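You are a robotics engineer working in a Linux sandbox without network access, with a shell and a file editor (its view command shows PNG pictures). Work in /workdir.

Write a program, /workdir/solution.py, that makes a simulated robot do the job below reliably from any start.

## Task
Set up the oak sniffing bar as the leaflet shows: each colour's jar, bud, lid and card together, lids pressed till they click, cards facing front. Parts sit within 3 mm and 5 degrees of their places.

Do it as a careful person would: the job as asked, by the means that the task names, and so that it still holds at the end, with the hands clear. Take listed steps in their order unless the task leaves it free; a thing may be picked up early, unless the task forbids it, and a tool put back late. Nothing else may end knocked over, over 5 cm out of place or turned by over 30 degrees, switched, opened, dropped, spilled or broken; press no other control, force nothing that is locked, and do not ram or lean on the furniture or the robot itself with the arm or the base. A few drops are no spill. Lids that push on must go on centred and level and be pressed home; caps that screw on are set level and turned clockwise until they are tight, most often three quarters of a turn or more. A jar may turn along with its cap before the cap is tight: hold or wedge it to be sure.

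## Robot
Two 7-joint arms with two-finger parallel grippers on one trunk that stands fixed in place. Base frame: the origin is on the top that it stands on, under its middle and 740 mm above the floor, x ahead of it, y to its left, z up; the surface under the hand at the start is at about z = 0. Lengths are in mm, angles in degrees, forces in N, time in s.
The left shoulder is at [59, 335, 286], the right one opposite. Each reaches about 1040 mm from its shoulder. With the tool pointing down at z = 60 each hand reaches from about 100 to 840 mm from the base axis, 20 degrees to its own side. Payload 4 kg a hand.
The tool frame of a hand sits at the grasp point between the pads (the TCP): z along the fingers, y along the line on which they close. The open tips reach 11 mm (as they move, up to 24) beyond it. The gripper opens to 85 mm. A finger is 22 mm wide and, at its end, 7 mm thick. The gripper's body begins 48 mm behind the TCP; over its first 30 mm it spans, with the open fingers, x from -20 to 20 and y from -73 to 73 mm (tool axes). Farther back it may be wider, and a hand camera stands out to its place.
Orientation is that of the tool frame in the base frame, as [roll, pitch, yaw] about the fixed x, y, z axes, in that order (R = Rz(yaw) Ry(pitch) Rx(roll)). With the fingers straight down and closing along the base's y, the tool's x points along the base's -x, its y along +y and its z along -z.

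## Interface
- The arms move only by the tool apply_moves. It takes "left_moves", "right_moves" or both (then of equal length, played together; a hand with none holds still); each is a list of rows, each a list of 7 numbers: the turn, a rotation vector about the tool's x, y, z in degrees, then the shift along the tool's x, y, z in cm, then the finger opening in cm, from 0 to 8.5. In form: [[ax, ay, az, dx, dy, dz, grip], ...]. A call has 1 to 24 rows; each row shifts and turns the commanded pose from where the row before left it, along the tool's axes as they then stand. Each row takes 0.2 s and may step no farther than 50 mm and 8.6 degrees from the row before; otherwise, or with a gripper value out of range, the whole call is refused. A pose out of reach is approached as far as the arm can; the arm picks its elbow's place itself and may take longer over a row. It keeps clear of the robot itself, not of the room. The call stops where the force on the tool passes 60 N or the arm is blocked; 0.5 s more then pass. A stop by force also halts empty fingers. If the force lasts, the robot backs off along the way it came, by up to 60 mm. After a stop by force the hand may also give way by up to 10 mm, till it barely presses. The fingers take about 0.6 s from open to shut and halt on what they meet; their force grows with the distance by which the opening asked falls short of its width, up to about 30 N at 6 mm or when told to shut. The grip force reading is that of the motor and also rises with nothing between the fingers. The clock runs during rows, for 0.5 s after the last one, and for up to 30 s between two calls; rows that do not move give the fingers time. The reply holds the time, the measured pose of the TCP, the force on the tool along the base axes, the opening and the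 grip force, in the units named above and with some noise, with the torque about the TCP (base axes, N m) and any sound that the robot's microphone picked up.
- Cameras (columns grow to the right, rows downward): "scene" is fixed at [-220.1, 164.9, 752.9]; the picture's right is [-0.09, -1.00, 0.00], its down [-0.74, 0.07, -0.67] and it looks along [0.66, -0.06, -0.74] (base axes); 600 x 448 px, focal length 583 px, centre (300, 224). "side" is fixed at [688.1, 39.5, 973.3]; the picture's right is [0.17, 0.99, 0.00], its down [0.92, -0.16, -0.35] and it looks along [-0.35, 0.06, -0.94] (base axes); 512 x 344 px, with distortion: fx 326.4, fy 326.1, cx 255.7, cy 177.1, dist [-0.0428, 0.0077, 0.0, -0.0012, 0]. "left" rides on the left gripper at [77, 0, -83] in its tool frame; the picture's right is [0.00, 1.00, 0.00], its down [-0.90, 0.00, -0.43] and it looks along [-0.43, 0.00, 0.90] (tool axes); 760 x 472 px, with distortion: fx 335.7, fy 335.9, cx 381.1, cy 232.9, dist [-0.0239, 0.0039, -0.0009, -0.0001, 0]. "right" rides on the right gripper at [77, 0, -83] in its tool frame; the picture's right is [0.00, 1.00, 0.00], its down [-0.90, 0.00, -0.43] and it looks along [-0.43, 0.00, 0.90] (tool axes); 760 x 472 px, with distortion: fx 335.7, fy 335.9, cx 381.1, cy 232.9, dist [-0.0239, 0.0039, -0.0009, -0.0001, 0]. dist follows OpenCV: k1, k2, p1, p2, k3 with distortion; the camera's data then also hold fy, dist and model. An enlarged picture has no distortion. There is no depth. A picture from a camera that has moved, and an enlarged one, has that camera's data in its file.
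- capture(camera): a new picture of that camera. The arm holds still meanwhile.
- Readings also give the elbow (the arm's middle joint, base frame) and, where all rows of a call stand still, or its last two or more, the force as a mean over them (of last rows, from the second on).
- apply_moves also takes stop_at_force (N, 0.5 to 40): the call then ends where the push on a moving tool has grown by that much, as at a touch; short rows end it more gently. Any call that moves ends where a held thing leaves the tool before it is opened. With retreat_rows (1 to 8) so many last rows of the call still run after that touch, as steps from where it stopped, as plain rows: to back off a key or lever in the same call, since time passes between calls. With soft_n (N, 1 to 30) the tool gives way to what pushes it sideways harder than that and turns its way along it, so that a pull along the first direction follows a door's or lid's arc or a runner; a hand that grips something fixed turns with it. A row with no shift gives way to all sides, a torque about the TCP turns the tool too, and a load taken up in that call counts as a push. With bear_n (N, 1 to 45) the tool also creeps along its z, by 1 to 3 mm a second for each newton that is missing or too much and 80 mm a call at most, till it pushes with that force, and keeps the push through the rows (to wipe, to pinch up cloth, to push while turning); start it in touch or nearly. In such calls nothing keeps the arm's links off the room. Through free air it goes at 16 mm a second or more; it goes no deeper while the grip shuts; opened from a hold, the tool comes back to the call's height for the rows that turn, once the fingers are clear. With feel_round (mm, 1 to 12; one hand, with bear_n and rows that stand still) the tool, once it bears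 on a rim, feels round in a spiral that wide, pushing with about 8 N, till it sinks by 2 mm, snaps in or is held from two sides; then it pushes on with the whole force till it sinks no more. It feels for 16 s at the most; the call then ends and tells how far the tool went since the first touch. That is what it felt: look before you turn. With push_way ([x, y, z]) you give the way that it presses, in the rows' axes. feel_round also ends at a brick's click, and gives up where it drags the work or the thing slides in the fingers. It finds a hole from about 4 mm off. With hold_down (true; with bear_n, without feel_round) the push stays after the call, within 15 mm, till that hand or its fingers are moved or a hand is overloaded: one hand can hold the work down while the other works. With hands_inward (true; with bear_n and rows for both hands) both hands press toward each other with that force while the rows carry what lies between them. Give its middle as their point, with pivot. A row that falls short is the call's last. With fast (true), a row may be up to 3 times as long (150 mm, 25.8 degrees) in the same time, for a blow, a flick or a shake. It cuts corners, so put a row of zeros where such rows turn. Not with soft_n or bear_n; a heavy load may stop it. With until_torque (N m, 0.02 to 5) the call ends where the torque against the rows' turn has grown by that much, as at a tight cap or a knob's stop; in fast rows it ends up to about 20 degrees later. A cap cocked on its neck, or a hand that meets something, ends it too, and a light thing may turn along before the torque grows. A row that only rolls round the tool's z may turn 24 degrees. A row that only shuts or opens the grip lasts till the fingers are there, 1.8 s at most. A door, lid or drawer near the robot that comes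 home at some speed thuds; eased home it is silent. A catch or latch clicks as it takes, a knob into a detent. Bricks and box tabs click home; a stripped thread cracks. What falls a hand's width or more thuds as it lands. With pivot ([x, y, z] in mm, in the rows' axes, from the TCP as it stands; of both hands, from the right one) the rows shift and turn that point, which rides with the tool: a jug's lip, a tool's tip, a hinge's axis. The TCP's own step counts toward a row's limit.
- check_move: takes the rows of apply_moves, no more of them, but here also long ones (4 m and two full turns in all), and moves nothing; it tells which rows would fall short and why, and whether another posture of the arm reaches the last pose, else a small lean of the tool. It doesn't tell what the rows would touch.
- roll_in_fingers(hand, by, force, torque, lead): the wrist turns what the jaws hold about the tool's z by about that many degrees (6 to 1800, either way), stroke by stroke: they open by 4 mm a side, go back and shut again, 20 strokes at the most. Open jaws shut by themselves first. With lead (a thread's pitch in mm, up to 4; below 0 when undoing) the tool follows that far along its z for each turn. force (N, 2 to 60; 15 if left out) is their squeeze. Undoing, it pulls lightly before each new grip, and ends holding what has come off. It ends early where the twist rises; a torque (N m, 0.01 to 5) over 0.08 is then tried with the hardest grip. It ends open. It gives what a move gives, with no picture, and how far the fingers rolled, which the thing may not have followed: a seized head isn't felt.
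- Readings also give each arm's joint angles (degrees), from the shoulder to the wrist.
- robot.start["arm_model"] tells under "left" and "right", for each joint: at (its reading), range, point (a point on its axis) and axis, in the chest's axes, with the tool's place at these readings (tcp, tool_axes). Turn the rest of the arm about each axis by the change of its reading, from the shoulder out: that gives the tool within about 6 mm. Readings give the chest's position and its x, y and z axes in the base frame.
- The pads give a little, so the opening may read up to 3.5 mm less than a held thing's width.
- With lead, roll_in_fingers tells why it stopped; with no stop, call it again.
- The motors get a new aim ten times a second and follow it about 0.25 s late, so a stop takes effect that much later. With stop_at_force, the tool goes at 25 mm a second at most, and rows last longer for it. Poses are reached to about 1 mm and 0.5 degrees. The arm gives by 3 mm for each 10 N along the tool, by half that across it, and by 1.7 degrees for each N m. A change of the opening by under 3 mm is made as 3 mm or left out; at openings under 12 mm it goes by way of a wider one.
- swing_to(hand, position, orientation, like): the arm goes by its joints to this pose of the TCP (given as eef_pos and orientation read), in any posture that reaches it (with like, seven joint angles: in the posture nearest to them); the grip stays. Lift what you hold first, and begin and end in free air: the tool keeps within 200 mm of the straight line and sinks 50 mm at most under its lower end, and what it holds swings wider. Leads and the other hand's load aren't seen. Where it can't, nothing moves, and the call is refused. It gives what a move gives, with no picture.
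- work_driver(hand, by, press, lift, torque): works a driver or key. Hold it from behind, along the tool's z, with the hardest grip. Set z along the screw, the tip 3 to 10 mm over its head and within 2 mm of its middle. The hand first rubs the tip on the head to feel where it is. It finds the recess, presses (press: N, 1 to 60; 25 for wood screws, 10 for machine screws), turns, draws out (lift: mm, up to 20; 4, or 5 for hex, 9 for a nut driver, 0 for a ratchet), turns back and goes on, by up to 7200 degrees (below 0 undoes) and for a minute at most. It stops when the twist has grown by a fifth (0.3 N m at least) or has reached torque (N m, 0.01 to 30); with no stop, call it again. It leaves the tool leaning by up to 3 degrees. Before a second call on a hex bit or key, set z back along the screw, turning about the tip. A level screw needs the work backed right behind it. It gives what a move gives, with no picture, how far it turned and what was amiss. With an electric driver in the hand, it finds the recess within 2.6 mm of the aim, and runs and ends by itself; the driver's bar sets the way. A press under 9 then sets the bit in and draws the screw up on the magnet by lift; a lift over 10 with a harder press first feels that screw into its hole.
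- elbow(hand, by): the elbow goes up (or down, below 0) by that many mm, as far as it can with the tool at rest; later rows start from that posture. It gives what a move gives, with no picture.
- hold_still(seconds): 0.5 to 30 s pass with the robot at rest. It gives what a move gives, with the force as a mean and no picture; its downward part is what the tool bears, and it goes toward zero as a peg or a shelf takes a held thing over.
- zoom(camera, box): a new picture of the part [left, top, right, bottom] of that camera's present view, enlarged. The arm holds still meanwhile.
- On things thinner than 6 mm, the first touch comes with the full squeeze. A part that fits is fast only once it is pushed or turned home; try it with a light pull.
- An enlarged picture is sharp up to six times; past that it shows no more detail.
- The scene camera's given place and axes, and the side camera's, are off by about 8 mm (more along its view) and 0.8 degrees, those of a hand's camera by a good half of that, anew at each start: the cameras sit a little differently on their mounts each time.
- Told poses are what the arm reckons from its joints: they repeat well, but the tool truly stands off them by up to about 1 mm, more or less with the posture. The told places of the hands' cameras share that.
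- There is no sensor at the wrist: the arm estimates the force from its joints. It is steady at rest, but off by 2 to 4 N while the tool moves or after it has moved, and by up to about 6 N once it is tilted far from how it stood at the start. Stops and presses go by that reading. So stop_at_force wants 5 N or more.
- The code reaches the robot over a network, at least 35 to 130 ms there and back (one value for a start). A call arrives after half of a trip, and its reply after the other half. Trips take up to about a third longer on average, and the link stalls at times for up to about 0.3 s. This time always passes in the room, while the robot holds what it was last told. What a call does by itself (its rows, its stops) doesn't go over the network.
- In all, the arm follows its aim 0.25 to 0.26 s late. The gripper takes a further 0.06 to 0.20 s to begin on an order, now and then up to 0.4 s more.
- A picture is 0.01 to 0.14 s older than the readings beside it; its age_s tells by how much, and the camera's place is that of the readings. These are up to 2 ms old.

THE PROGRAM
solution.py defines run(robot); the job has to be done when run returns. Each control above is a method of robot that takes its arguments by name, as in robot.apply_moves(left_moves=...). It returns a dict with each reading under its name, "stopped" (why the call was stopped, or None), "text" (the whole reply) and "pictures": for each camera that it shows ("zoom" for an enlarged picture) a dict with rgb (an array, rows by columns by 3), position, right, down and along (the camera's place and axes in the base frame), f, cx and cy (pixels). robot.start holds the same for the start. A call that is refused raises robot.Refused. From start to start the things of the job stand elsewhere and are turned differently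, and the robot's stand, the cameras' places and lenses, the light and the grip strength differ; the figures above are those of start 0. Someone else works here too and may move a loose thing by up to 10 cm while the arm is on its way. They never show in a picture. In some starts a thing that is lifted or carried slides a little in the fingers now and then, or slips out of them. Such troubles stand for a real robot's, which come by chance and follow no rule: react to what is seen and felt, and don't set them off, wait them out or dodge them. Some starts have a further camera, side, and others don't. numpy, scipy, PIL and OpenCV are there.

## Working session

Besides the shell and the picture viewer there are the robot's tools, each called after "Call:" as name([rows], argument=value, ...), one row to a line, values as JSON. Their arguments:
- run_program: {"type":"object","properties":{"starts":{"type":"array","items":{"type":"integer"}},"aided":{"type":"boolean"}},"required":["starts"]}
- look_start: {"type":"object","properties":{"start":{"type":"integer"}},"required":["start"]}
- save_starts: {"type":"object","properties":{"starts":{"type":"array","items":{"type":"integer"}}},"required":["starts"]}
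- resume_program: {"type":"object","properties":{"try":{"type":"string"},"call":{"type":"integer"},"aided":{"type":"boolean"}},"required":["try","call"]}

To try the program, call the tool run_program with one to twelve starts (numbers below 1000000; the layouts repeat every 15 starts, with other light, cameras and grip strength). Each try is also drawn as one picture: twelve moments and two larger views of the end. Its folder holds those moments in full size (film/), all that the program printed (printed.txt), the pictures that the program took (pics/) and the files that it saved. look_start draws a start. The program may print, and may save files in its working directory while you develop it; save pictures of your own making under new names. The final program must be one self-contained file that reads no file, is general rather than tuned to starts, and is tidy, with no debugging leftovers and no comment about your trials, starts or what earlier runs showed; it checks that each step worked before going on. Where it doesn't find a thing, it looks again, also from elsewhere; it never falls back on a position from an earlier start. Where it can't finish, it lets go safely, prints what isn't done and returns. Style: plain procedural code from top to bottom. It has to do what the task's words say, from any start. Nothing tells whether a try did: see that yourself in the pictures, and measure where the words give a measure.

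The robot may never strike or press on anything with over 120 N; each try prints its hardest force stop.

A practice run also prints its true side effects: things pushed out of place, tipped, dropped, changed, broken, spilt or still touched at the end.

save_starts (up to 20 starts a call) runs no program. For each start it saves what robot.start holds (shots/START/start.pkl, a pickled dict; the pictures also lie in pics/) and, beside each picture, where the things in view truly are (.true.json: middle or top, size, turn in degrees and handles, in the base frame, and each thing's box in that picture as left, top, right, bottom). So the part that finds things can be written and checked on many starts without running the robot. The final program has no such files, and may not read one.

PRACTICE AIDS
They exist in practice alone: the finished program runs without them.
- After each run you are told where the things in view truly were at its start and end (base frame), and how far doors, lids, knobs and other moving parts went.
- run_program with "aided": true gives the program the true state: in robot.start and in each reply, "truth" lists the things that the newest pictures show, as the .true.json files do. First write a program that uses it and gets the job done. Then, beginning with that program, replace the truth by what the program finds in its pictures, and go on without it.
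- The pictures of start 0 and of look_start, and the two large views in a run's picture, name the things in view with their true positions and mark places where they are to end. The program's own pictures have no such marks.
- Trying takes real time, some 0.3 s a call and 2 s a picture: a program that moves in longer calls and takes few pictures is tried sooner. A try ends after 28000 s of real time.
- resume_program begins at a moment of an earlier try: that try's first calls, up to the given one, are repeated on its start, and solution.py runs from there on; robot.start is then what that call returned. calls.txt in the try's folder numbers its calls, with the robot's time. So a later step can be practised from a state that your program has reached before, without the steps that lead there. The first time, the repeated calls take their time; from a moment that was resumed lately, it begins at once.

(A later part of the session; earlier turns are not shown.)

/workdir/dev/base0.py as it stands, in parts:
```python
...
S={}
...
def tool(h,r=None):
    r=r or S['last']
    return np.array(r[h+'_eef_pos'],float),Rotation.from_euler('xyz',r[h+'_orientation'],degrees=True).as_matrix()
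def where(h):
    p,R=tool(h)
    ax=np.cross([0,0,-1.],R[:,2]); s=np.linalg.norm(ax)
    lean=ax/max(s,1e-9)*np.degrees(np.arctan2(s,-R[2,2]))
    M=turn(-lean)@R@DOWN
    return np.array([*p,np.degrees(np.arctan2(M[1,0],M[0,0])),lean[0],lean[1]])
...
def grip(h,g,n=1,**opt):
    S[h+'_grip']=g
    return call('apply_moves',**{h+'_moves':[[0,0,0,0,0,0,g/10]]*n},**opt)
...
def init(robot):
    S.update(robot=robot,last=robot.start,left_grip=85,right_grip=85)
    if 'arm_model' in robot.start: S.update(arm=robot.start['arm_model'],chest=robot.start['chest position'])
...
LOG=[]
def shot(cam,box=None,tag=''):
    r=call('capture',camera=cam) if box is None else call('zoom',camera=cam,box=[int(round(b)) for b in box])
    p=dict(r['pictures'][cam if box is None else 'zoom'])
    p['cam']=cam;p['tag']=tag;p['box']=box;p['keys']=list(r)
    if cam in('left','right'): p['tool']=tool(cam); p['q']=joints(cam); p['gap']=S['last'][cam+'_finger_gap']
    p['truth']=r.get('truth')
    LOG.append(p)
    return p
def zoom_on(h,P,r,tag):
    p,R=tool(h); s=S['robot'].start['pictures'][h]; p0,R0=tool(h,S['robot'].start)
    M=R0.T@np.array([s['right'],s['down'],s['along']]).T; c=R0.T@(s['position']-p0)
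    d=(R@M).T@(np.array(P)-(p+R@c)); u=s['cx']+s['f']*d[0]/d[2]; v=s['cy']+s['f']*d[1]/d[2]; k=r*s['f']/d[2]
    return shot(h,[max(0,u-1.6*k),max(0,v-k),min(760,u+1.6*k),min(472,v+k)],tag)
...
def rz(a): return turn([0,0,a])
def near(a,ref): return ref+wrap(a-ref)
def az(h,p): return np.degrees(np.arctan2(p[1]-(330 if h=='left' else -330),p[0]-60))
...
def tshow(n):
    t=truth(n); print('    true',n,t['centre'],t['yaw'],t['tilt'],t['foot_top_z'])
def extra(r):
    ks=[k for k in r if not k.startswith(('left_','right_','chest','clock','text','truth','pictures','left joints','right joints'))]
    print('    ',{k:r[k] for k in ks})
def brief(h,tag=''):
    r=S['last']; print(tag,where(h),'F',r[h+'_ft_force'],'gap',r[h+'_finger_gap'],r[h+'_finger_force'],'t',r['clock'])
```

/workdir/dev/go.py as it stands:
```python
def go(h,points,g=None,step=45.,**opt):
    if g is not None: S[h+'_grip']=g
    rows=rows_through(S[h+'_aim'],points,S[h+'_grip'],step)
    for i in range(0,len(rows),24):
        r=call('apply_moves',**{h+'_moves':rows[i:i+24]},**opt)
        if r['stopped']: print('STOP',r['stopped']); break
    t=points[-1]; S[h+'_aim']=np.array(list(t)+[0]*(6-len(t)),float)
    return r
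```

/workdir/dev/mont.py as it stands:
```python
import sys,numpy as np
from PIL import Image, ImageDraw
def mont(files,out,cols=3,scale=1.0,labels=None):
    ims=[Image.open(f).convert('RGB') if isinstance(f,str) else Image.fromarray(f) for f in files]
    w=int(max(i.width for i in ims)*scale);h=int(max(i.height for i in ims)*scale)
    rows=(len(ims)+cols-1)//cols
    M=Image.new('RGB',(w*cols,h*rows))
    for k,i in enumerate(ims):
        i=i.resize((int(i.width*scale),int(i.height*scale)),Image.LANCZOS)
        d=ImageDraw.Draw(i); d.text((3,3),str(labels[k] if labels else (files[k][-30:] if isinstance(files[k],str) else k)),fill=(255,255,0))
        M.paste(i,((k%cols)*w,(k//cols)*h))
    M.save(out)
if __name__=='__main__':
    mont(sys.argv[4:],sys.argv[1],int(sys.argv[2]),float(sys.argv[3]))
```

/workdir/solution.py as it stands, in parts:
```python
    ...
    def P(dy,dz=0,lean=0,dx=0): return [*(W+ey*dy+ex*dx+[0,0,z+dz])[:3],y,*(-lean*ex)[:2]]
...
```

View /workdir/dev/m1.png

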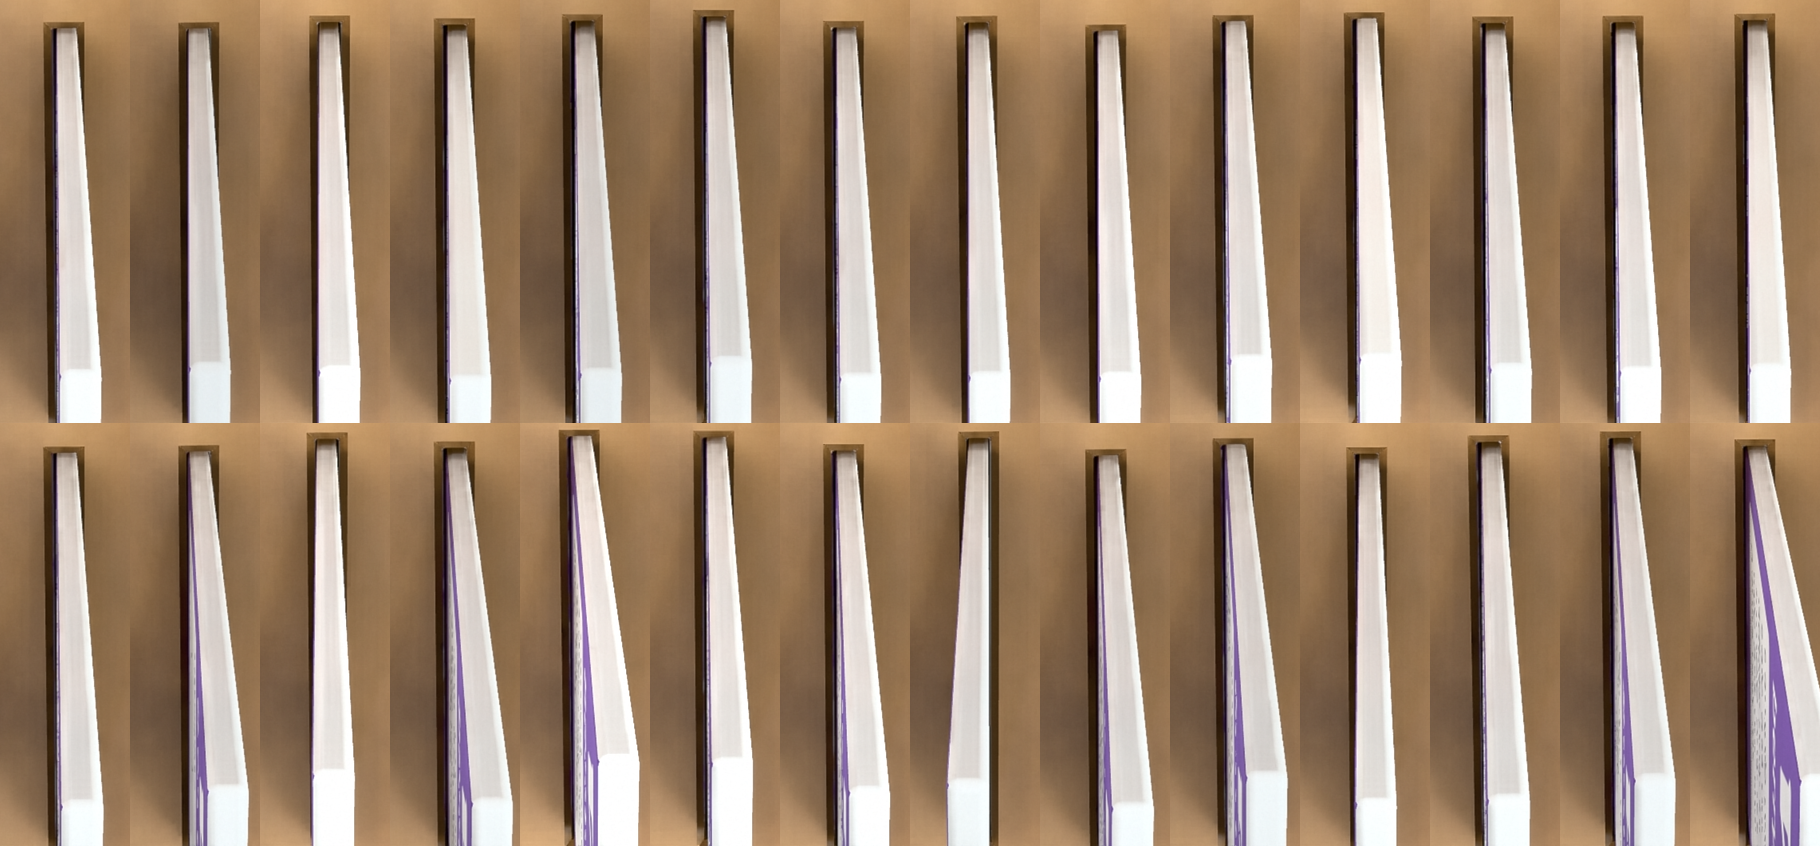

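```bash
cd /workdir; cat > /tmp/v.py <<'E'
import pickle,numpy as np,sys,cv2
from scipy.spatial.transform import Rotation
L,D=pickle.load(open('runs/016_start7/log.pkl','rb'))
B=Rotation.from_euler('z',-76.15,degrees=True).as_matrix(); W=np.array([441.8,54.6,0])+B@[96,42,0]
for d in D: d['hy']=((d['w'][:3]-W)@B)[1]; d['hx']=((d['w'][:3]-W)@B)[0]; d['ml']=-(np.r_[d['w'][4:],0]@B)[0]
for d in sorted(D,key=lambda d:d['hy']):
    print('hy %5.1f hx %4.1f lean %5.2f foot %5.1f dz %4.1f w%d'%(d['hy'],d['hx'],d['ml'],d['hy']-110*np.radians(d['ml']),d['dz'],d['wait']),(d['F']@B).round(1),d['d'],'<<<' if d['d'][0]<3 else '')
E
python3 /tmp/v.py
```

```text
hy  -2.5 hx  1.3 lean -1.20 foot  -0.2 dz  0.0 w2 [-0.4 -0.4 -0.6] (5, -3.6) 
hy  -2.4 hx  0.4 lean -1.20 foot  -0.1 dz  0.0 w2 [1.4 0.3 0.1] (5, -3.6) 
hy  -2.1 hx  1.1 lean -0.90 foot  -0.3 dz -1.5 w0 [0.3 0.8 2.5] (5, -3.6) 
hy  -1.7 hx -0.8 lean -1.30 foot   0.8 dz  0.0 w0 [-0.   0.7  1.1] (5, 4.9) 
hy  -1.7 hx -0.4 lean -0.70 foot  -0.4 dz  0.0 w2 [-0.2  1.3  0.4] (0, -0.2) <<<
hy  -1.7 hx  1.2 lean -1.00 foot   0.2 dz  1.0 w0 [ 1.2 -0.9  0.4] (5, -3.6) 
hy  -1.6 hx -0.5 lean -0.70 foot  -0.3 dz  0.0 w0 [0.  0.6 1.2] (5, -4.3) 
hy  -1.5 hx  1.0 lean -0.90 foot   0.2 dz  1.0 w2 [ 0.6 -1.5  0. ] (4, 4.7) 
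hy  -1.5 hx  0.4 lean -0.80 foot   0.0 dz -1.5 w2 [ 1.  -0.6  3.9] (4, 3.7) 
hy  -1.5 hx -0.1 lean -1.10 foot   0.6 dz -1.5 w2 [-0.7 -0.   3.1] (5, -3.6) 
hy  -1.4 hx -0.4 lean -0.80 foot   0.1 dz  1.0 w0 [ 0.3 -1.1  0.1] (5, -3.6) 
hy  -1.1 hx -0.2 lean -0.40 foot  -0.4 dz  0.0 w2 [ 3.2 -0.4  1. ] (5, -4.3) 
hy  -1.1 hx  0.9 lean -0.70 foot   0.2 dz -1.5 w0 [ 0.7 -0.4  1.2] (5, -4.3) 
hy  -1.1 hx -0.4 lean -0.90 foot   0.6 dz -1.5 w2 [ 0.4 -0.4  3.3] (0, 0.8) <<<
hy  -1.1 hx  1.5 lean -0.20 foot  -0.7 dz -1.5 w2 [0.8 3.  2.5] (5, -3.6) 
hy  -0.9 hx -0.9 lean -0.40 foot  -0.1 dz -1.5 w2 [ 3.2 -0.8  3. ] (0, 0.8) <<<
hy  -0.8 hx  1.0 lean -0.00 foot  -0.8 dz  0.0 w2 [-0.   0.8  1.1] (5, -3.6) 
hy  -0.7 hx  1.4 lean -0.40 foot   0.0 dz  0.0 w2 [0.9 1.1 0.7] (5, -3.6) 
hy  -0.7 hx -0.4 lean -0.10 foot  -0.5 dz  1.0 w2 [ 1.9  0.2 -0.7] (5, 4.9) 
hy  -0.6 hx  0.8 lean -0.00 foot  -0.6 dz  0.0 w2 [-1.4  0.7  1.1] (1, -0.6) <<<
hy  -0.6 hx -0.5 lean -0.20 foot  -0.2 dz  1.0 w0 [1.  2.7 0.2] (5, 4.7) 
hy  -0.6 hx  0.7 lean -0.20 foot  -0.2 dz  1.0 w2 [0.2 2.2 0.6] (5, 4.7) 
hy  -0.5 hx  1.0 lean -0.50 foot   0.4 dz  1.0 w2 [ 2.4 -0.3 -1.7] (5, -3.6) 
hy  -0.4 hx  0.6 lean  0.20 foot  -0.8 dz  0.0 w2 [-1.1 -0.4 -0.1] (0, 0.6) <<<
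hy  -0.3 hx -0.1 lean -0.10 foot  -0.1 dz -1.5 w2 [5.3 1.4 3.2] (5, -4.3) 
hy  -0.3 hx -0.3 lean -0.20 foot   0.1 dz  0.0 w0 [2.9 0.  0.7] (1, 1.8) <<<
hy  -0.3 hx  0.9 lean -0.50 foot   0.7 dz -1.5 w2 [-1.8 -2.1  1.6] (5, 4.7) 
hy  -0.2 hx  0.6 lean -0.20 foot   0.2 dz -1.5 w2 [ 0.  -1.1  4. ] (5, -3.6) 
hy  -0.0 hx  1.1 lean -0.20 foot   0.4 dz -1.5 w2 [1.1 0.3 2. ] (5, -3.6) 
hy   0.0 hx  0.6 lean -0.00 foot   0.0 dz  1.0 w0 [0.5 0.8 0.1] (2, 1.8) <<<
hy   0.0 hx  1.0 lean -0.10 foot   0.2 dz  1.0 w0 [-1.9 -0.7  1.6] (5, 4.7) 
hy   0.1 hx -0.2 lean -0.10 foot   0.3 dz  1.0 w0 [1.4 1.  0.5] (1, 1.8) <<<
hy   0.2 hx  1.1 lean -0.10 foot   0.4 dz  0.0 w0 [ 0.1 -0.8 -0.3] (5, -3.6) 
hy   0.3 hx -1.0 lean  0.20 foot  -0.1 dz  1.0 w0 [ 1.1  0.  -0.4] (5, 4.9) 
hy   0.4 hx -0.1 lean  0.00 foot   0.4 dz  1.0 w2 [2.9 1.8 1.5] (0, 0.6) <<<
hy   0.4 hx -0.3 lean  0.10 foot   0.2 dz  0.0 w0 [1.6 1.6 0.8] (5, -3.3) 
hy   0.5 hx  0.9 lean  0.10 foot   0.4 dz  0.0 w2 [-2.1 -0.6  2.5] (1, 1.5) <<<
hy   0.6 hx -0.2 lean -0.10 foot   0.8 dz -1.5 w2 [2.4 0.  0.4] (5, 4.9) 
hy   0.6 hx  0.5 lean  0.40 foot  -0.1 dz  0.0 w2 [ 0.5  0.1 -0.4] (5, 4.7) 
hy   0.7 hx  0.8 lean  0.50 foot  -0.3 dz  0.0 w0 [-1.4  0.5  3.1] (5, 4.7) 
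hy   0.7 hx -0.1 lean  0.10 foot   0.5 dz -1.5 w2 [-0.4 -3.5  2.8] (5, 4.9) 
hy   0.7 hx  1.1 lean  0.20 foot   0.3 dz  1.0 w0 [2.3 0.4 0.4] (5, 4.7) 
hy   0.7 hx -0.3 lean  0.50 foot  -0.2 dz  1.0 w2 [2.1 0.7 0.1] (5, 4.9) 
hy   0.9 hx  1.3 lean  0.30 foot   0.3 dz  1.0 w2 [-1.9 -1.4  1.8] (2, 1.8) <<<
hy   1.0 hx  1.2 lean  0.40 foot   0.2 dz  1.0 w0 [ 0.3  0.4 -1.4] (5, 4.7) 
hy   1.1 hx  0.0 lean  0.50 foot   0.1 dz  0.0 w0 [-0.1 -0.2 -0.2] (1, 1.5) <<<
hy   1.2 hx  0.4 lean  0.60 foot   0.0 dz  0.0 w0 [ 0.1 -0.5  1. ] (1, 1.8) <<<
hy   1.2 hx  0.4 lean  0.40 foot   0.4 dz  1.0 w0 [-1.  -3.5  0. ] (1, 1.8) <<<
hy   1.3 hx -0.7 lean  0.30 foot   0.8 dz  1.0 w0 [ 2.6 -1.3  0.8] (5, 4.9) 
hy   1.3 hx -0.2 lean  0.30 foot   0.8 dz  0.0 w2 [ 1.7 -1.8 -0.1] (5, 4.0) 
hy   1.4 hx  0.8 lean  1.10 foot  -0.7 dz  0.0 w0 [-0.6 -0.1  1. ] (5, 4.4) 
hy   1.5 hx -0.4 lean  0.90 foot  -0.2 dz  1.0 w0 [ 3.4 -1.3 -1. ] (1, 1.5) <<<
hy   1.5 hx  0.7 lean  0.70 foot   0.2 dz -1.5 w2 [ 1.4 -0.9  3. ] (4, -3.6) 
hy   1.5 hx  1.1 lean  0.70 foot   0.2 dz -1.5 w2 [-1.5  0.7  2.9] (1, 1.5) <<<
hy   1.6 hx  0.1 lean  0.80 foot   0.0 dz  0.0 w0 [1.6 0.5 1.1] (1, 0.8) <<<
hy   1.6 hx  0.8 lean  0.60 foot   0.5 dz -1.5 w2 [-1.1  1.3  4.6] (4, -3.6) 
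hy   1.6 hx  0.7 lean  0.60 foot   0.5 dz  0.0 w0 [-2.9 -1.9 -0.3] (1, 1.5) <<<
hy   1.8 hx -0.6 lean  1.10 foot  -0.3 dz -1.5 w2 [ 0.6 -0.5  2.5] (1, 1.8) <<<
hy   1.9 hx  1.0 lean  0.40 foot   1.1 dz  1.0 w2 [-1.1 -1.6 -1.2] (5, 4.7) 
hy   1.9 hx  0.3 lean  0.50 foot   1.0 dz  1.0 w2 [ 0.3 -0.2 -0.3] (5, 4.7) 
hy   1.9 hx  0.7 lean  1.10 foot  -0.2 dz  0.0 w2 [ 1.7 -0.9 -0.3] (1, 1.5) <<<
hy   2.0 hx -0.3 lean  0.90 foot   0.2 dz  0.0 w2 [ 2.  -2.   0.4] (1, 1.8) <<<
hy   2.0 hx  0.3 lean  0.90 foot   0.3 dz  1.0 w0 [ 1.  -2.5  0.5] (5, 4.7) 
hy   2.0 hx  1.2 lean  0.80 foot   0.5 dz -1.5 w0 [ 1.9 -3.3  4.7] (2, 2.5) <<<
hy   2.1 hx  0.5 lean  0.60 foot   0.9 dz  0.0 w2 [ 0.6 -1.5  1.1] (1, 1.8) <<<
hy   2.1 hx  0.8 lean  0.90 foot   0.4 dz  0.0 w0 [ 1.  -3.9  0.9] (5, 4.4) 
hy   2.2 hx  1.4 lean  1.10 foot   0.1 dz  1.0 w0 [ 2.5 -0.5  0.7] (1, 1.8) <<<
hy   2.4 hx  1.4 lean  1.30 foot  -0.1 dz  1.0 w2 [ 0.5 -0.8  0.4] (5, 4.7) 
hy   2.5 hx  1.4 lean  1.00 foot   0.6 dz  1.0 w2 [ 1.3 -1.5  0.2] (5, 4.7) 
hy   2.8 hx  0.8 lean  1.10 foot   0.7 dz -1.5 w0 [ 1.4 -2.7  5.6] (1, 1.5) <<<
```

```bash
cd /workdir; cat > dev/e8.py <<'E'
def run(robot):
    init(robot); h='left'; S['left_grip']=66
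    b=np.array([441.8,54.6,0]); by=-76.15; B=rz(by); X=dict(green=-96,orange=0,purple=96)
    S['right_grip']=85; S['right_aim']=where('right'); S[h+'_aim']=where(h); w=where(h); print(w,where('right'))
    go('right',[[300,-600,400,where('right')[3]]])
    T={'purple bud':(255,-275,22),'orange bud':(252,-228,8)}
    for c,g,zz in (('purple',0,33),('orange',19,36)):
        n=c+' bud'; P=T[n]; W=b+B@[X[c],-8,0]
        y=near(180+az(h,P),w[3]); y=y+(P[2]-y+90)%180-90
        y2=near(180+az(h,W),w[3]); y2=y2+(by-y2+90)%180-90
        a=S[h+'_aim']; go(h,[[a[0],a[1],180,a[3]],[P[0],P[1],180,y],[P[0],P[1],80,y]],36); shot(h,tag=n+' hover'); zoom_on(h,[P[0],P[1],14],30,n+' hoverzoom'); tshow(n)
        go(h,[[P[0],P[1],zz,y]],step=10); brief(h,'down')
        for gg in (28,25,22,19,16):
            if gg>=g: grip(h,gg); brief(h,'grip %d'%gg)
        grip(h,g); brief(h,'grip'); shot(h,tag=n+' gripped'); tshow(n)
        go(h,[[P[0],P[1],160,y],[W[0],W[1],160,y2],[W[0],W[1],108,y2]]); brief(h,'above'); shot(h,tag=n+' held'); zoom_on(h,[W[0],W[1],75],40,n+' heldzoom'); tshow(n)
        for z in range(92,56,-3):
            go(h,[[W[0],W[1],z,y2]],step=4); brief(h,'z %d'%z)
            if S['last'][h+'_ft_force'][2]>6: break
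        shot(h,tag=n+' in'); tshow(n)
        grip(h,S['last'][h+'_finger_gap']+3.5); brief(h,'open'); shot(h,tag=n+' open'); tshow(n)
        r=go(h,[[W[0],W[1],130,y2]],step=6); extra(r); shot(h,tag=n+' placed'); zoom_on(h,[W[0],W[1],45],35,n+' placedzoom'); tshow(n); tshow(c+' sniffing jar')
    pickle.dump(LOG,open('log.pkl','wb'))
E
cat dev/base0.py dev/go.py dev/e8.py > solution.py
```

```text
(no output)
```

Call:
resume_program(try="runs/010_start7", call=25, aided=true)

```text
start 7: the program crashed; ended at 51 s after 3 calls; force stops 0; side effects: none; picture: runs/017_start7/film.png
truly, at the start (base frame, mm): oak jar bar middle [442.0, 55.0, 14.0], turned -76.0 degrees; green sniffing jar middle [206.0, 356.0, 26.0], turned -114.0 degrees; green bud middle [259.0, -323.0, 14.0], turned -6.0 degrees; green name card middle [500.0, -216.0, 63.0], turned -76.0 degrees; orange sniffing jar middle [403.0, 293.0, 26.0], turned -96.0 degrees; orange bud middle [252.0, -228.0, 14.0], turned 8.0 degrees; orange name card middle [537.0, -207.0, 63.0], turned -76.0 degrees; purple sniffing jar middle [292.0, 244.0, 26.0], turned -84.0 degrees; purple bud middle [255.0, -275.0, 14.0], turned 22.0 degrees; purple name card middle [463.0, -225.0, 63.0], turned -76.0 degrees; green lens lid middle [491.0, 287.0, 8.0], turned -85.0 degrees; orange lens lid middle [348.0, 370.0, 8.0], turned -76.0 degrees; purple lens lid middle [552.0, 377.0, 8.0], turned -113.0 degrees; leaflet middle [695.0, 92.0, 133.0], turned -87.0 degrees; card holder middle [499.0, -216.0, 13.0], turned -76.0 degrees; sample tray middle [255.0, -276.0, 4.0], turned -86.0 degrees
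truly, at the end (base frame, mm): oak jar bar middle [442.0, 55.0, 14.0], turned -76.0 degrees; green sniffing jar middle [206.0, 356.0, 26.0], turned -114.0 degrees; green bud middle [259.0, -323.0, 14.0], turned -6.0 degrees; green name card middle [500.0, -216.0, 63.0], turned -76.0 degrees; orange sniffing jar middle [434.0, 53.0, 41.0], turned -96.0 degrees; orange bud middle [252.0, -228.0, 14.0], turned 8.0 degrees; orange name card middle [537.0, -207.0, 63.0], turned -76.0 degrees; purple sniffing jar middle [457.0, -39.0, 41.0], turned -84.0 degrees; purple bud middle [255.0, -275.0, 14.0], turned 22.0 degrees; purple name card middle [463.0, -225.0, 63.0], turned -76.0 degrees; green lens lid middle [491.0, 287.0, 8.0], turned -85.0 degrees; orange lens lid middle [348.0, 370.0, 8.0], turned -76.0 degrees; purple lens lid middle [552.0, 377.0, 8.0], turned -113.0 degrees; sample tray middle [255.0, -276.0, 4.0], turned -86.0 degrees; card holder middle [499.0, -216.0, 13.0], turned -76.0 degrees; stock carton middle [400.0, -670.0, 45.0], turned -93.0 degrees
[434.2   53.   130.2  143.6   -0.12  -0.16] [ 399.8 -329.7  429.9  179.9   -0.1    0. ]
Traceback (most recent call last):
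  File "solution.py", line 126, in run
    a=S[h+'_aim']; go(h,[[a[0],a[1],180,a[3]],[P[0],P[1],180,y],[P[0],P[1],80,y]],36); shot(h,tag=n+' hover'); zoom_on(h,[P[0],P[1],14],30,n+' hoverzoom'); tshow(n)
                                                                                                               ~~~~~~~^^^^^^^^^^^^^^^^^^^^^^^^^^^^^^^^^^^^
  File "solution.py", line 85, in zoom_on
    p,R=tool(h); s=S['robot'].start['pictures'][h]; p0,R0=tool(h,S['robot'].start)
                   ~~~~~~~~~~~~~~~~~~~~~~~~~~~~^^^
KeyError: 'left'
```

```bash
cd /workdir; python3 - <<'E'
s=open('dev/base0.py').read()
s=s.replace("s=S['robot'].start['pictures'][h]; p0,R0=tool(h,S['robot'].start)","s=[q for q in LOG if q['cam']==h and q['box'] is None][-1]; p0,R0=s['tool']")
open('dev/base0.py','w').write(s)
E
cat dev/base0.py dev/go.py dev/e8.py > solution.py
```

```text
(no output)
```

Call:
resume_program(try="runs/010_start7", call=25, aided=true)

```text
start 7: the program ran to its end; ended at 99 s after 56 calls; force stops 0; side effects: sb bud purple broken; picture: runs/018_start7/film.png
truly, at the start (base frame, mm): oak jar bar middle [442.0, 55.0, 14.0], turned -76.0 degrees; green sniffing jar middle [206.0, 356.0, 26.0], turned -114.0 degrees; green bud middle [259.0, -323.0, 14.0], turned -6.0 degrees; green name card middle [500.0, -216.0, 63.0], turned -76.0 degrees; orange sniffing jar middle [403.0, 293.0, 26.0], turned -96.0 degrees; orange bud middle [252.0, -228.0, 14.0], turned 8.0 degrees; orange name card middle [537.0, -207.0, 63.0], turned -76.0 degrees; purple sniffing jar middle [292.0, 244.0, 26.0], turned -84.0 degrees; purple bud middle [255.0, -275.0, 14.0], turned 22.0 degrees; purple name card middle [463.0, -225.0, 63.0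], turned -76.0 degrees; green lens lid middle [491.0, 287.0, 8.0], turned -85.0 degrees; orange lens lid middle [348.0, 370.0, 8.0], turned -76.0 degrees; purple lens lid middle [552.0, 377.0, 8.0], turned -113.0 degrees; leaflet middle [695.0, 92.0, 133.0], turned -87.0 degrees; card holder middle [499.0, -216.0, 13.0], turned -76.0 degrees; sample tray middle [255.0, -276.0, 4.0], turned -86.0 degrees
truly, at the end (base frame, mm): oak jar bar middle [442.0, 55.0, 14.0], turned -76.0 degrees; green sniffing jar middle [206.0, 356.0, 26.0], turned -114.0 degrees; green bud middle [259.0, -323.0, 14.0], turned -6.0 degrees; green name card middle [500.0, -216.0, 63.0], turned -76.0 degrees; orange sniffing jar middle [435.0, 53.0, 41.0], turned -95.0 degrees; orange bud middle [435.0, 49.0, 45.0], turned -80.0 degrees; orange name card middle [537.0, -207.0, 63.0], turned -76.0 degrees; purple sniffing jar middle [457.0, -39.0, 41.0], turned -84.0 degrees; purple bud middle [457.0, -40.0, 45.0], turned 103.0 degrees; purple name card middle [463.0, -225.0, 63.0], turned -76.0 degrees; green lens lid middle [491.0, 287.0, 8.0], turned -85.0 degrees; orange lens lid middle [348.0, 370.0, 8.0], turned -76.0 degrees; purple lens lid middle [552.0, 377.0, 8.0], turned -113.0 degrees; leaflet middle [695.0, 92.0, 133.0], turned -87.0 degrees; card holder middle [499.0, -216.0, 13.0], turned -76.0 degrees; stock carton middle [400.0, -670.0, 45.0], turned -93.0 degrees
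12] F [-0.2, -0.3, -0.4] gap 9.6 28.2 t 68.4
z 74 [456.8  -40.9   73.2  103.5    0.07   0.12] F [0.0, 0.6, 0.4] gap 9.6 28.1 t 69.1
z 71 [456.4  -40.5   70.9  103.5   -0.02   0.1 ] F [0.8, 0.2, 0.3] gap 9.6 28.2 t 69.9
z 68 [456.6  -40.6   67.1  103.5    0.07   0.12] F [-1.2, -0.2, 1.8] gap 9.6 28.2 t 70.6
z 65 [456.5  -40.3   64.9  103.5    0.07   0.12] F [0.3, 1.5, -0.1] gap 9.6 28.4 t 71.4
z 62 [456.7  -40.7   64.5  103.5   -0.02   0.1 ] F [-0.7, 2.3, 4.4] gap 9.6 28.0 t 72.1
z 59 [457.2  -41.2   64.3  103.5   -0.02   0.1 ] F [-1.9, 3.7, 10.0] gap 9.6 28.6 t 72.8
    true purple bud [457.0, -40.0, 45.0] 103.0 0 [35.0, 54.0]
open [457.2  -41.2   64.3  103.5   -0.02   0.1 ] F [-0.6, 1.3, 0.2] gap 13.2 0.1 t 74.5
    true purple bud [457.0, -40.0, 45.0] 103.0 0 [35.0, 54.0]
     {'stopped': None}
    true purple bud [457.0, -40.0, 45.0] 103.0 0 [35.0, 54.0]
    true purple sniffing jar [457.0, -39.0, 41.0] -84.0 0 [15.0, 67.0]
    true orange bud [252.0, -228.0, 14.0] 8.0 0 [4.0, 23.0]
down [ 250.8  -226.5    36.1  -172.2     0.17    0.23] F [0.8, -0.3, 1.5] gap 36.4 0.1 t 82.9
grip 28 [ 250.9  -226.5    36.2  -172.2     0.18    0.13] F [0.8, -0.2, 1.3] gap 28.4 0.1 t 83.9
grip 25 [ 250.9  -226.5    36.1  -172.2     0.18    0.13] F [0.7, -0.1, 1.4] gap 25.2 0.0 t 85.1
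grip 22 [ 250.1  -226.9    35.7  -172.2     0.18    0.13] F [0.9, -0.2, 1.3] gap 22.4 0.0 t 86.4
grip 19 [ 251.   -228.1    36.   -172.2     0.18    0.13] F [0.9, 0.1, 1.6] gap 20.4 2.5 t 87.1
grip [ 250.9  -228.     36.   -172.2     0.18    0.13] F [0.9, 0.2, 1.6] gap 20.4 2.2 t 87.8
    true orange bud [252.0, -227.0, 14.0] 8.0 1 [4.0, 24.0]
above [434.    52.   107.8  103.8    0.22   0.36] F [-0.7, 0.3, 1.0] gap 20.4 2.2 t 91.6
    true orange bud [434.0, 51.0, 85.0] -76.0 2 [75.0, 96.0]
z 92 [433.8   52.7   91.3  103.8    0.32   0.39] F [-0.1, 1.6, 0.4] gap 20.4 2.3 t 93.1
z 89 [434.2   52.6   88.2  103.8    0.32   0.39] F [0.9, 0.6, 1.7] gap 20.4 2.7 t 93.8
z 86 [434.4   52.6   85.8  103.8    0.22   0.36] F [0.6, 0.8, 2.5] gap 20.4 2.8 t 94.5
z 83 [435.1   52.1   85.   103.9    0.19   0.05] F [-0.1, 0.8, 7.4] gap 20.4 2.0 t 95.3
    true orange bud [436.0, 51.0, 63.0] -76.0 1 [53.0, 73.0]
open [435.    52.    85.1  103.9    0.19   0.05] F [-0.8, -0.5, 1.6] gap 24.0 0.1 t 96.6
    true orange bud [435.0, 49.0, 45.0] -80.0 2 [34.0, 55.0]
     {'stopped': None}
    true orange bud [435.0, 49.0, 45.0] -80.0 2 [35.0, 55.0]
    true orange sniffing jar [435.0, 53.0, 41.0] -95.0 0 [15.0, 67.0]
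```

```bash
cd /workdir; head -24 runs/018_start7/printed.txt | cut -c1-160; cat > /tmp/v.py <<'E'
import sys; sys.path.insert(0,'dev')
import pickle
from mont import mont
L=pickle.load(open('runs/018_start7/log.pkl','rb'))
idx=[i for i,p in enumerate(L) if p['tag'].split()[-1] in('hoverzoom','gripped','heldzoom','in','open','placedzoom')]
mont([L[i]['rgb'] for i in idx],'dev/m1.png',3,0.8,[L[i]['tag'] for i in idx])
E
python3 /tmp/v.py
```

```text
[434.2   53.   130.2  143.6   -0.12  -0.16] [ 399.8 -329.7  429.9  179.9   -0.1    0. ]
    true purple bud [255.0, -275.0, 14.0] 22.0 0 [4.0, 23.0]
down [ 253.5  -273.9    33.2    21.8     0.06    0.13] F [0.0, -0.4, 0.0] gap 36.4 0.0 t 52.1
grip 28 [ 253.6  -274.     33.3    21.8     0.06    0.13] F [0.0, -0.4, -0.5] gap 28.4 0.1 t 53.1
grip 25 [ 253.6  -273.9    33.3    21.8     0.06    0.13] F [-0.1, -0.5, -0.5] gap 25.6 0.0 t 54.3
grip 22 [ 253.6  -273.9    33.3    21.8     0.06    0.13] F [-0.1, -0.4, -0.5] gap 22.4 0.1 t 55.6
grip 19 [ 253.6  -274.     33.5    21.8     0.06    0.13] F [-0.1, -0.4, -0.4] gap 28.8 0.9 t 56.8
grip 16 [ 253.6  -274.     33.5    21.8     0.06    0.13] F [-0.1, -0.4, -0.4] gap 17.2 3.4 t 57.8
grip [ 253.7  -274.2    33.5    21.8    -0.04    0.09] F [-0.2, 0.0, 2.0] gap 9.6 28.2 t 59.3
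    true purple bud [255.0, -274.0, 14.0] 22.0 0 [4.0, 23.0]
above [456.8  -40.5  107.7  103.5   -0.02   0.1 ] F [0.6, 0.4, 1.3] gap 9.6 28.0 t 63.2
    true purple bud [457.0, -39.0, 88.0] 103.0 0 [78.0, 98.0]
z 92 [456.5  -40.5   91.1  103.5    0.07   0.12] F [0.7, -1.0, 1.5] gap 9.6 28.3 t 64.7
z 89 [456.8  -40.7   88.2  103.5   -0.02   0.1 ] F [-0.3, 0.3, 1.5] gap 9.6 28.1 t 65.4
z 86 [456.8  -41.2   85.7  103.5   -0.02   0.1 ] F [-0.5, 0.0, 1.3] gap 9.6 28.2 t 66.2
z 83 [456.4  -40.1   81.9  103.5    0.07   0.12] F [0.6, 0.1, 0.0] gap 9.6 28.0 t 66.9
z 80 [456.6  -40.6   78.9  103.5    0.07   0.12] F [-1.1, -1.5, 1.0] gap 9.6 27.5 t 67.7
z 77 [456.4  -40.6   76.8  103.5    0.07   0.12] F [-0.2, -0.3, -0.4] gap 9.6 28.2 t 68.4
z 74 [456.8  -40.9   73.2  103.5    0.07   0.12] F [0.0, 0.6, 0.4] gap 9.6 28.1 t 69.1
z 71 [456.4  -40.5   70.9  103.5   -0.02   0.1 ] F [0.8, 0.2, 0.3] gap 9.6 28.2 t 69.9
z 68 [456.6  -40.6   67.1  103.5    0.07   0.12] F [-1.2, -0.2, 1.8] gap 9.6 28.2 t 70.6
z 65 [456.5  -40.3   64.9  103.5    0.07   0.12] F [0.3, 1.5, -0.1] gap 9.6 28.4 t 71.4
z 62 [456.7  -40.7   64.5  103.5   -0.02   0.1 ] F [-0.7, 2.3, 4.4] gap 9.6 28.0 t 72.1
z 59 [457.2  -41.2   64.3  103.5   -0.02   0.1 ] F [-1.9, 3.7, 10.0] gap 9.6 28.6 t 72.8
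```

View /workdir/dev/m1.png

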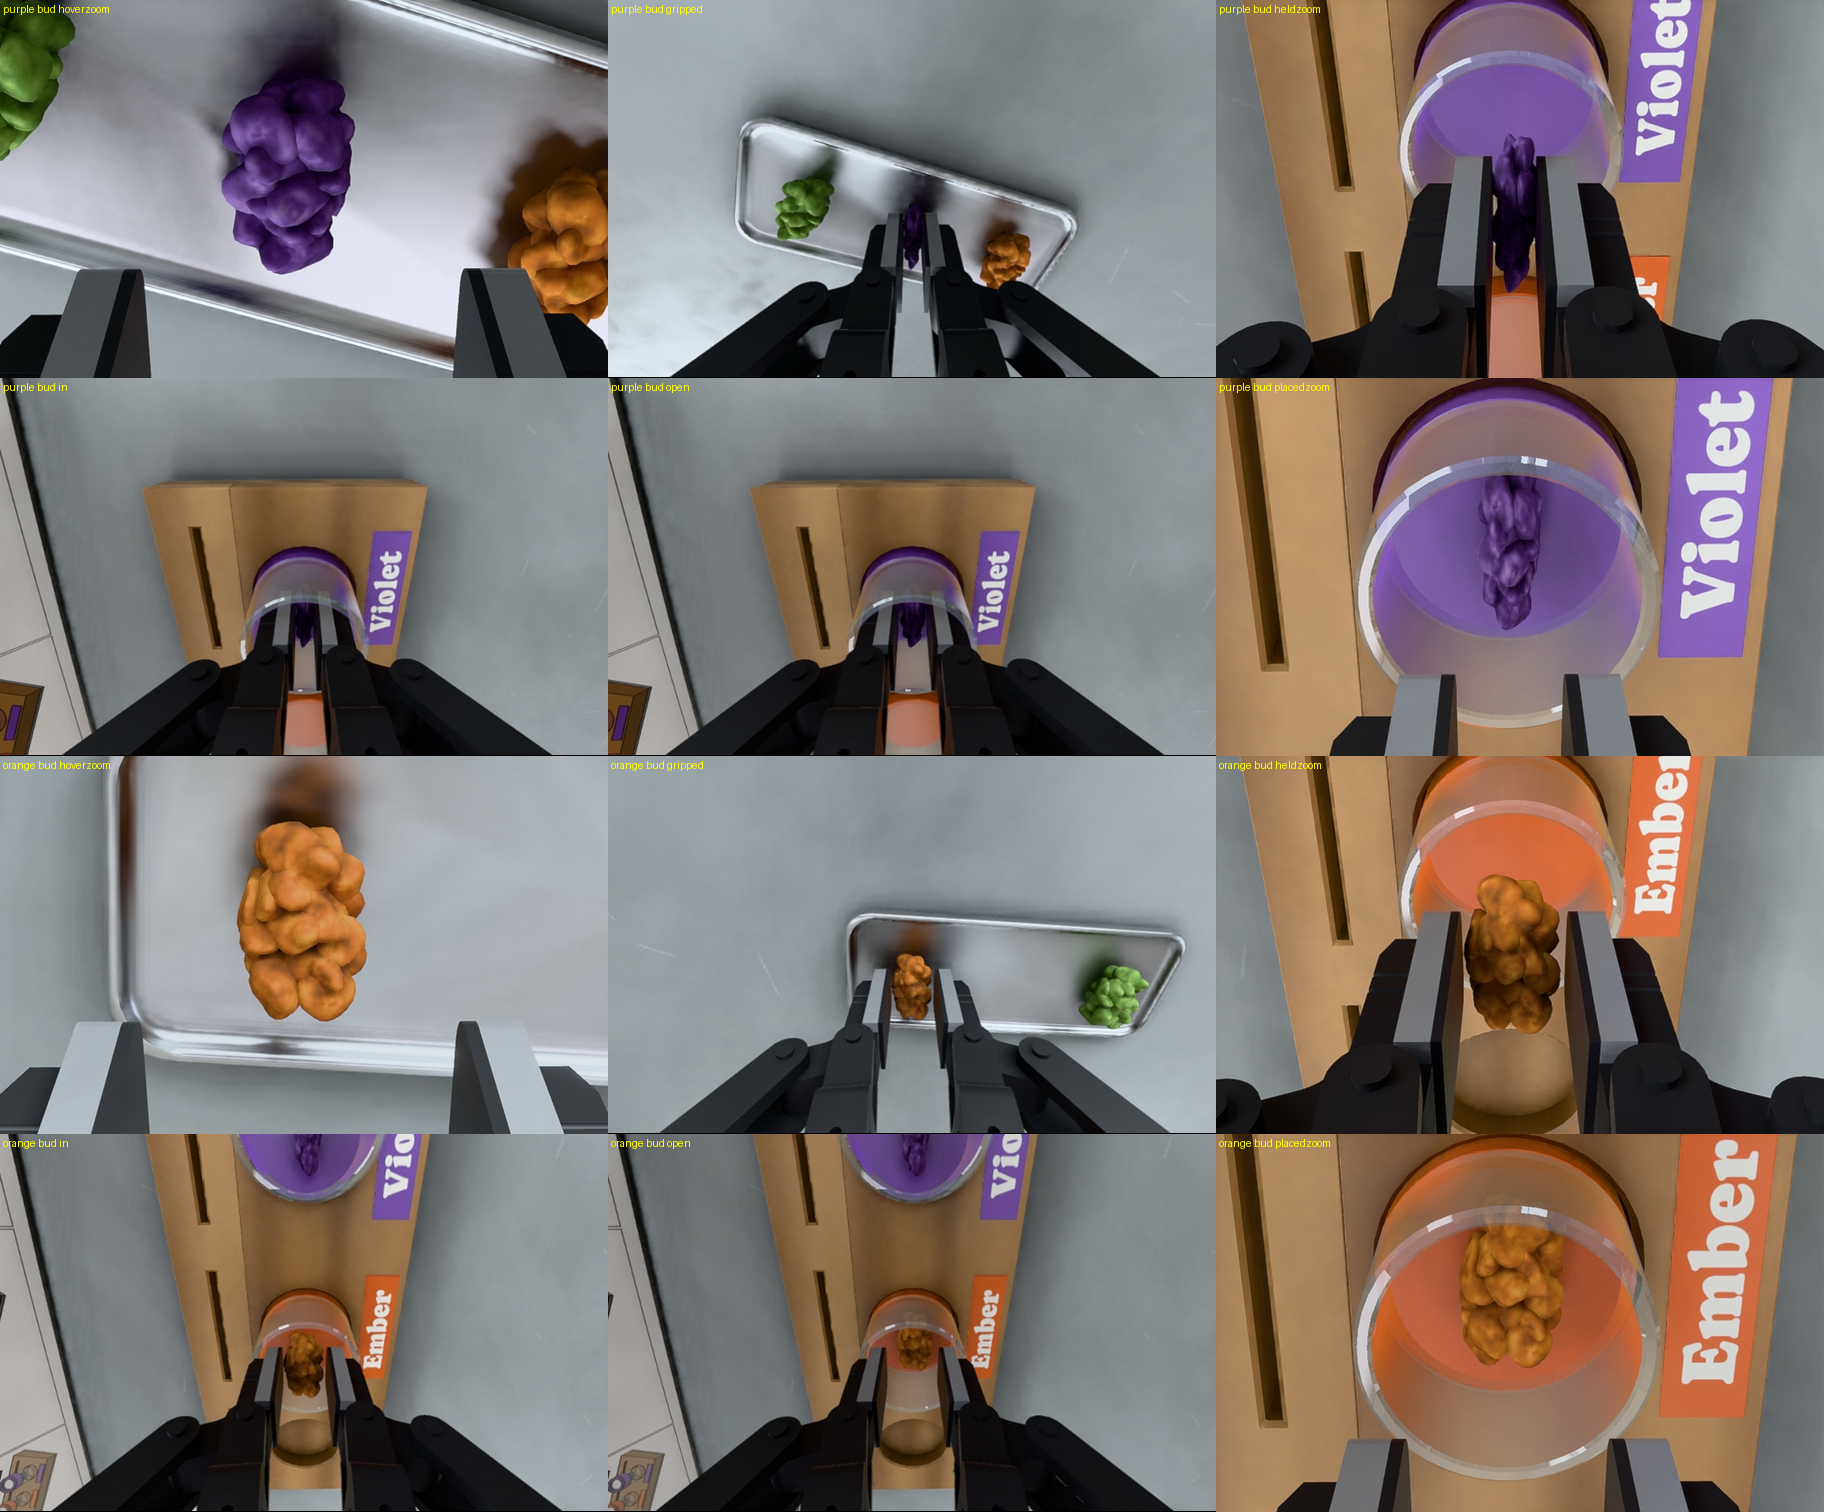

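```bash
cd /workdir; cat > dev/lay.py <<'E'
import json,glob,numpy as np,cv2
def things(s):
    T={}
    for f in glob.glob(f'/workdir/shots/{s}/pics/*.true.json'):
        for t in json.load(open(f))['things']: T[t['name']]=t
    return T
def alltr(k):
    T={}
    for s in [int(x.split('/')[-1]) for x in glob.glob('/workdir/shots/*')]:
        if s%15==k: T.update(things(s))
    return T
if __name__=='__main__':
    ims=[]
    for k in range(15):
        T=alltr(k); im=np.full((460,400,3),255,np.uint8); sc=.36
        f=lambda p:(int(200-p[1]*sc),int(390-p[0]*sc))
        for n,t in T.items():
            c=np.array(t['centre'][:2]);a=np.radians(t['yaw']);R=np.array([[np.cos(a),-np.sin(a)],[np.sin(a),np.cos(a)]]);w,h=t['size'][:2]
            col={'gre':(0,160,0),'ora':(255,120,0),'pur':(140,0,220)}.get(n[:3],(0,0,0))
            if 'jar' in n and 'bar' not in n: cv2.circle(im,f(c),int(25*sc),col,-1)
            elif 'lid' in n: cv2.circle(im,f(c),int(26*sc),col,2)
            else:
                P=[f(c+R@[i*w/2,j*h/2]) for i,j in((-1,-1),(1,-1),(1,1),(-1,1))]
                cv2.polylines(im,[np.array(P)],True,col,1)
                if n in('leaflet','oak jar bar','card holder'): cv2.line(im,P[0],P[1],(255,0,0),2)
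        cv2.circle(im,f([0,0]),int(50*sc),(90,90,90),2)
        for s in(1,-1): cv2.circle(im,f([60,330*s]),int(238*sc),(200,200,200),1); cv2.circle(im,f([60,330*s]),int(46*sc),(90,90,90),2)
        cv2.putText(im,f'{k} ({len(T)})',(5,20),0,.6,(0,0,0)); im[0]=0; im[:,0]=0
        ims.append(im); print(k,[n for n in T if not any(x in n for x in('bud','jar','lid','card','leaflet','tray'))],T['leaflet']['centre'],T['leaflet']['yaw'],T['leaflet']['size'])
    cv2.imwrite('dev/m1.png',np.vstack([np.hstack(ims[i:i+5]) for i in(0,5,10)])[...,::-1])
E
python3 dev/lay.py
```

```text
0 [] [572.0, -139.0, 133.0] -139.0 [420.0, 193.0, 265.0]
1 [] [510.0, 179.0, 133.0] -50.0 [420.0, 193.0, 265.0]
2 [] [554.0, 116.0, 133.0] -44.0 [420.0, 193.0, 265.0]
3 [] [509.0, 195.0, 133.0] -49.0 [420.0, 193.0, 265.0]
4 [] [602.0, 49.0, 133.0] -53.0 [420.0, 193.0, 265.0]
5 [] [606.0, 100.0, 133.0] -47.0 [420.0, 193.0, 265.0]
6 [] [550.0, 85.0, 133.0] -36.0 [420.0, 193.0, 265.0]
7 [] [695.0, 92.0, 133.0] -87.0 [420.0, 193.0, 265.0]
8 [] [520.0, 172.0, 133.0] -51.0 [420.0, 193.0, 265.0]
9 [] [550.0, 138.0, 133.0] -49.0 [420.0, 193.0, 265.0]
10 [] [555.0, 82.0, 133.0] -45.0 [420.0, 193.0, 265.0]
11 [] [576.0, 22.0, 133.0] -38.0 [420.0, 193.0, 265.0]
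12 [] [588.0, 43.0, 133.0] -55.0 [420.0, 193.0, 265.0]
13 [] [462.0, 225.0, 133.0] -47.0 [420.0, 193.0, 265.0]
14 [] [567.0, 105.0, 133.0] -40.0 [420.0, 193.0, 265.0]
```

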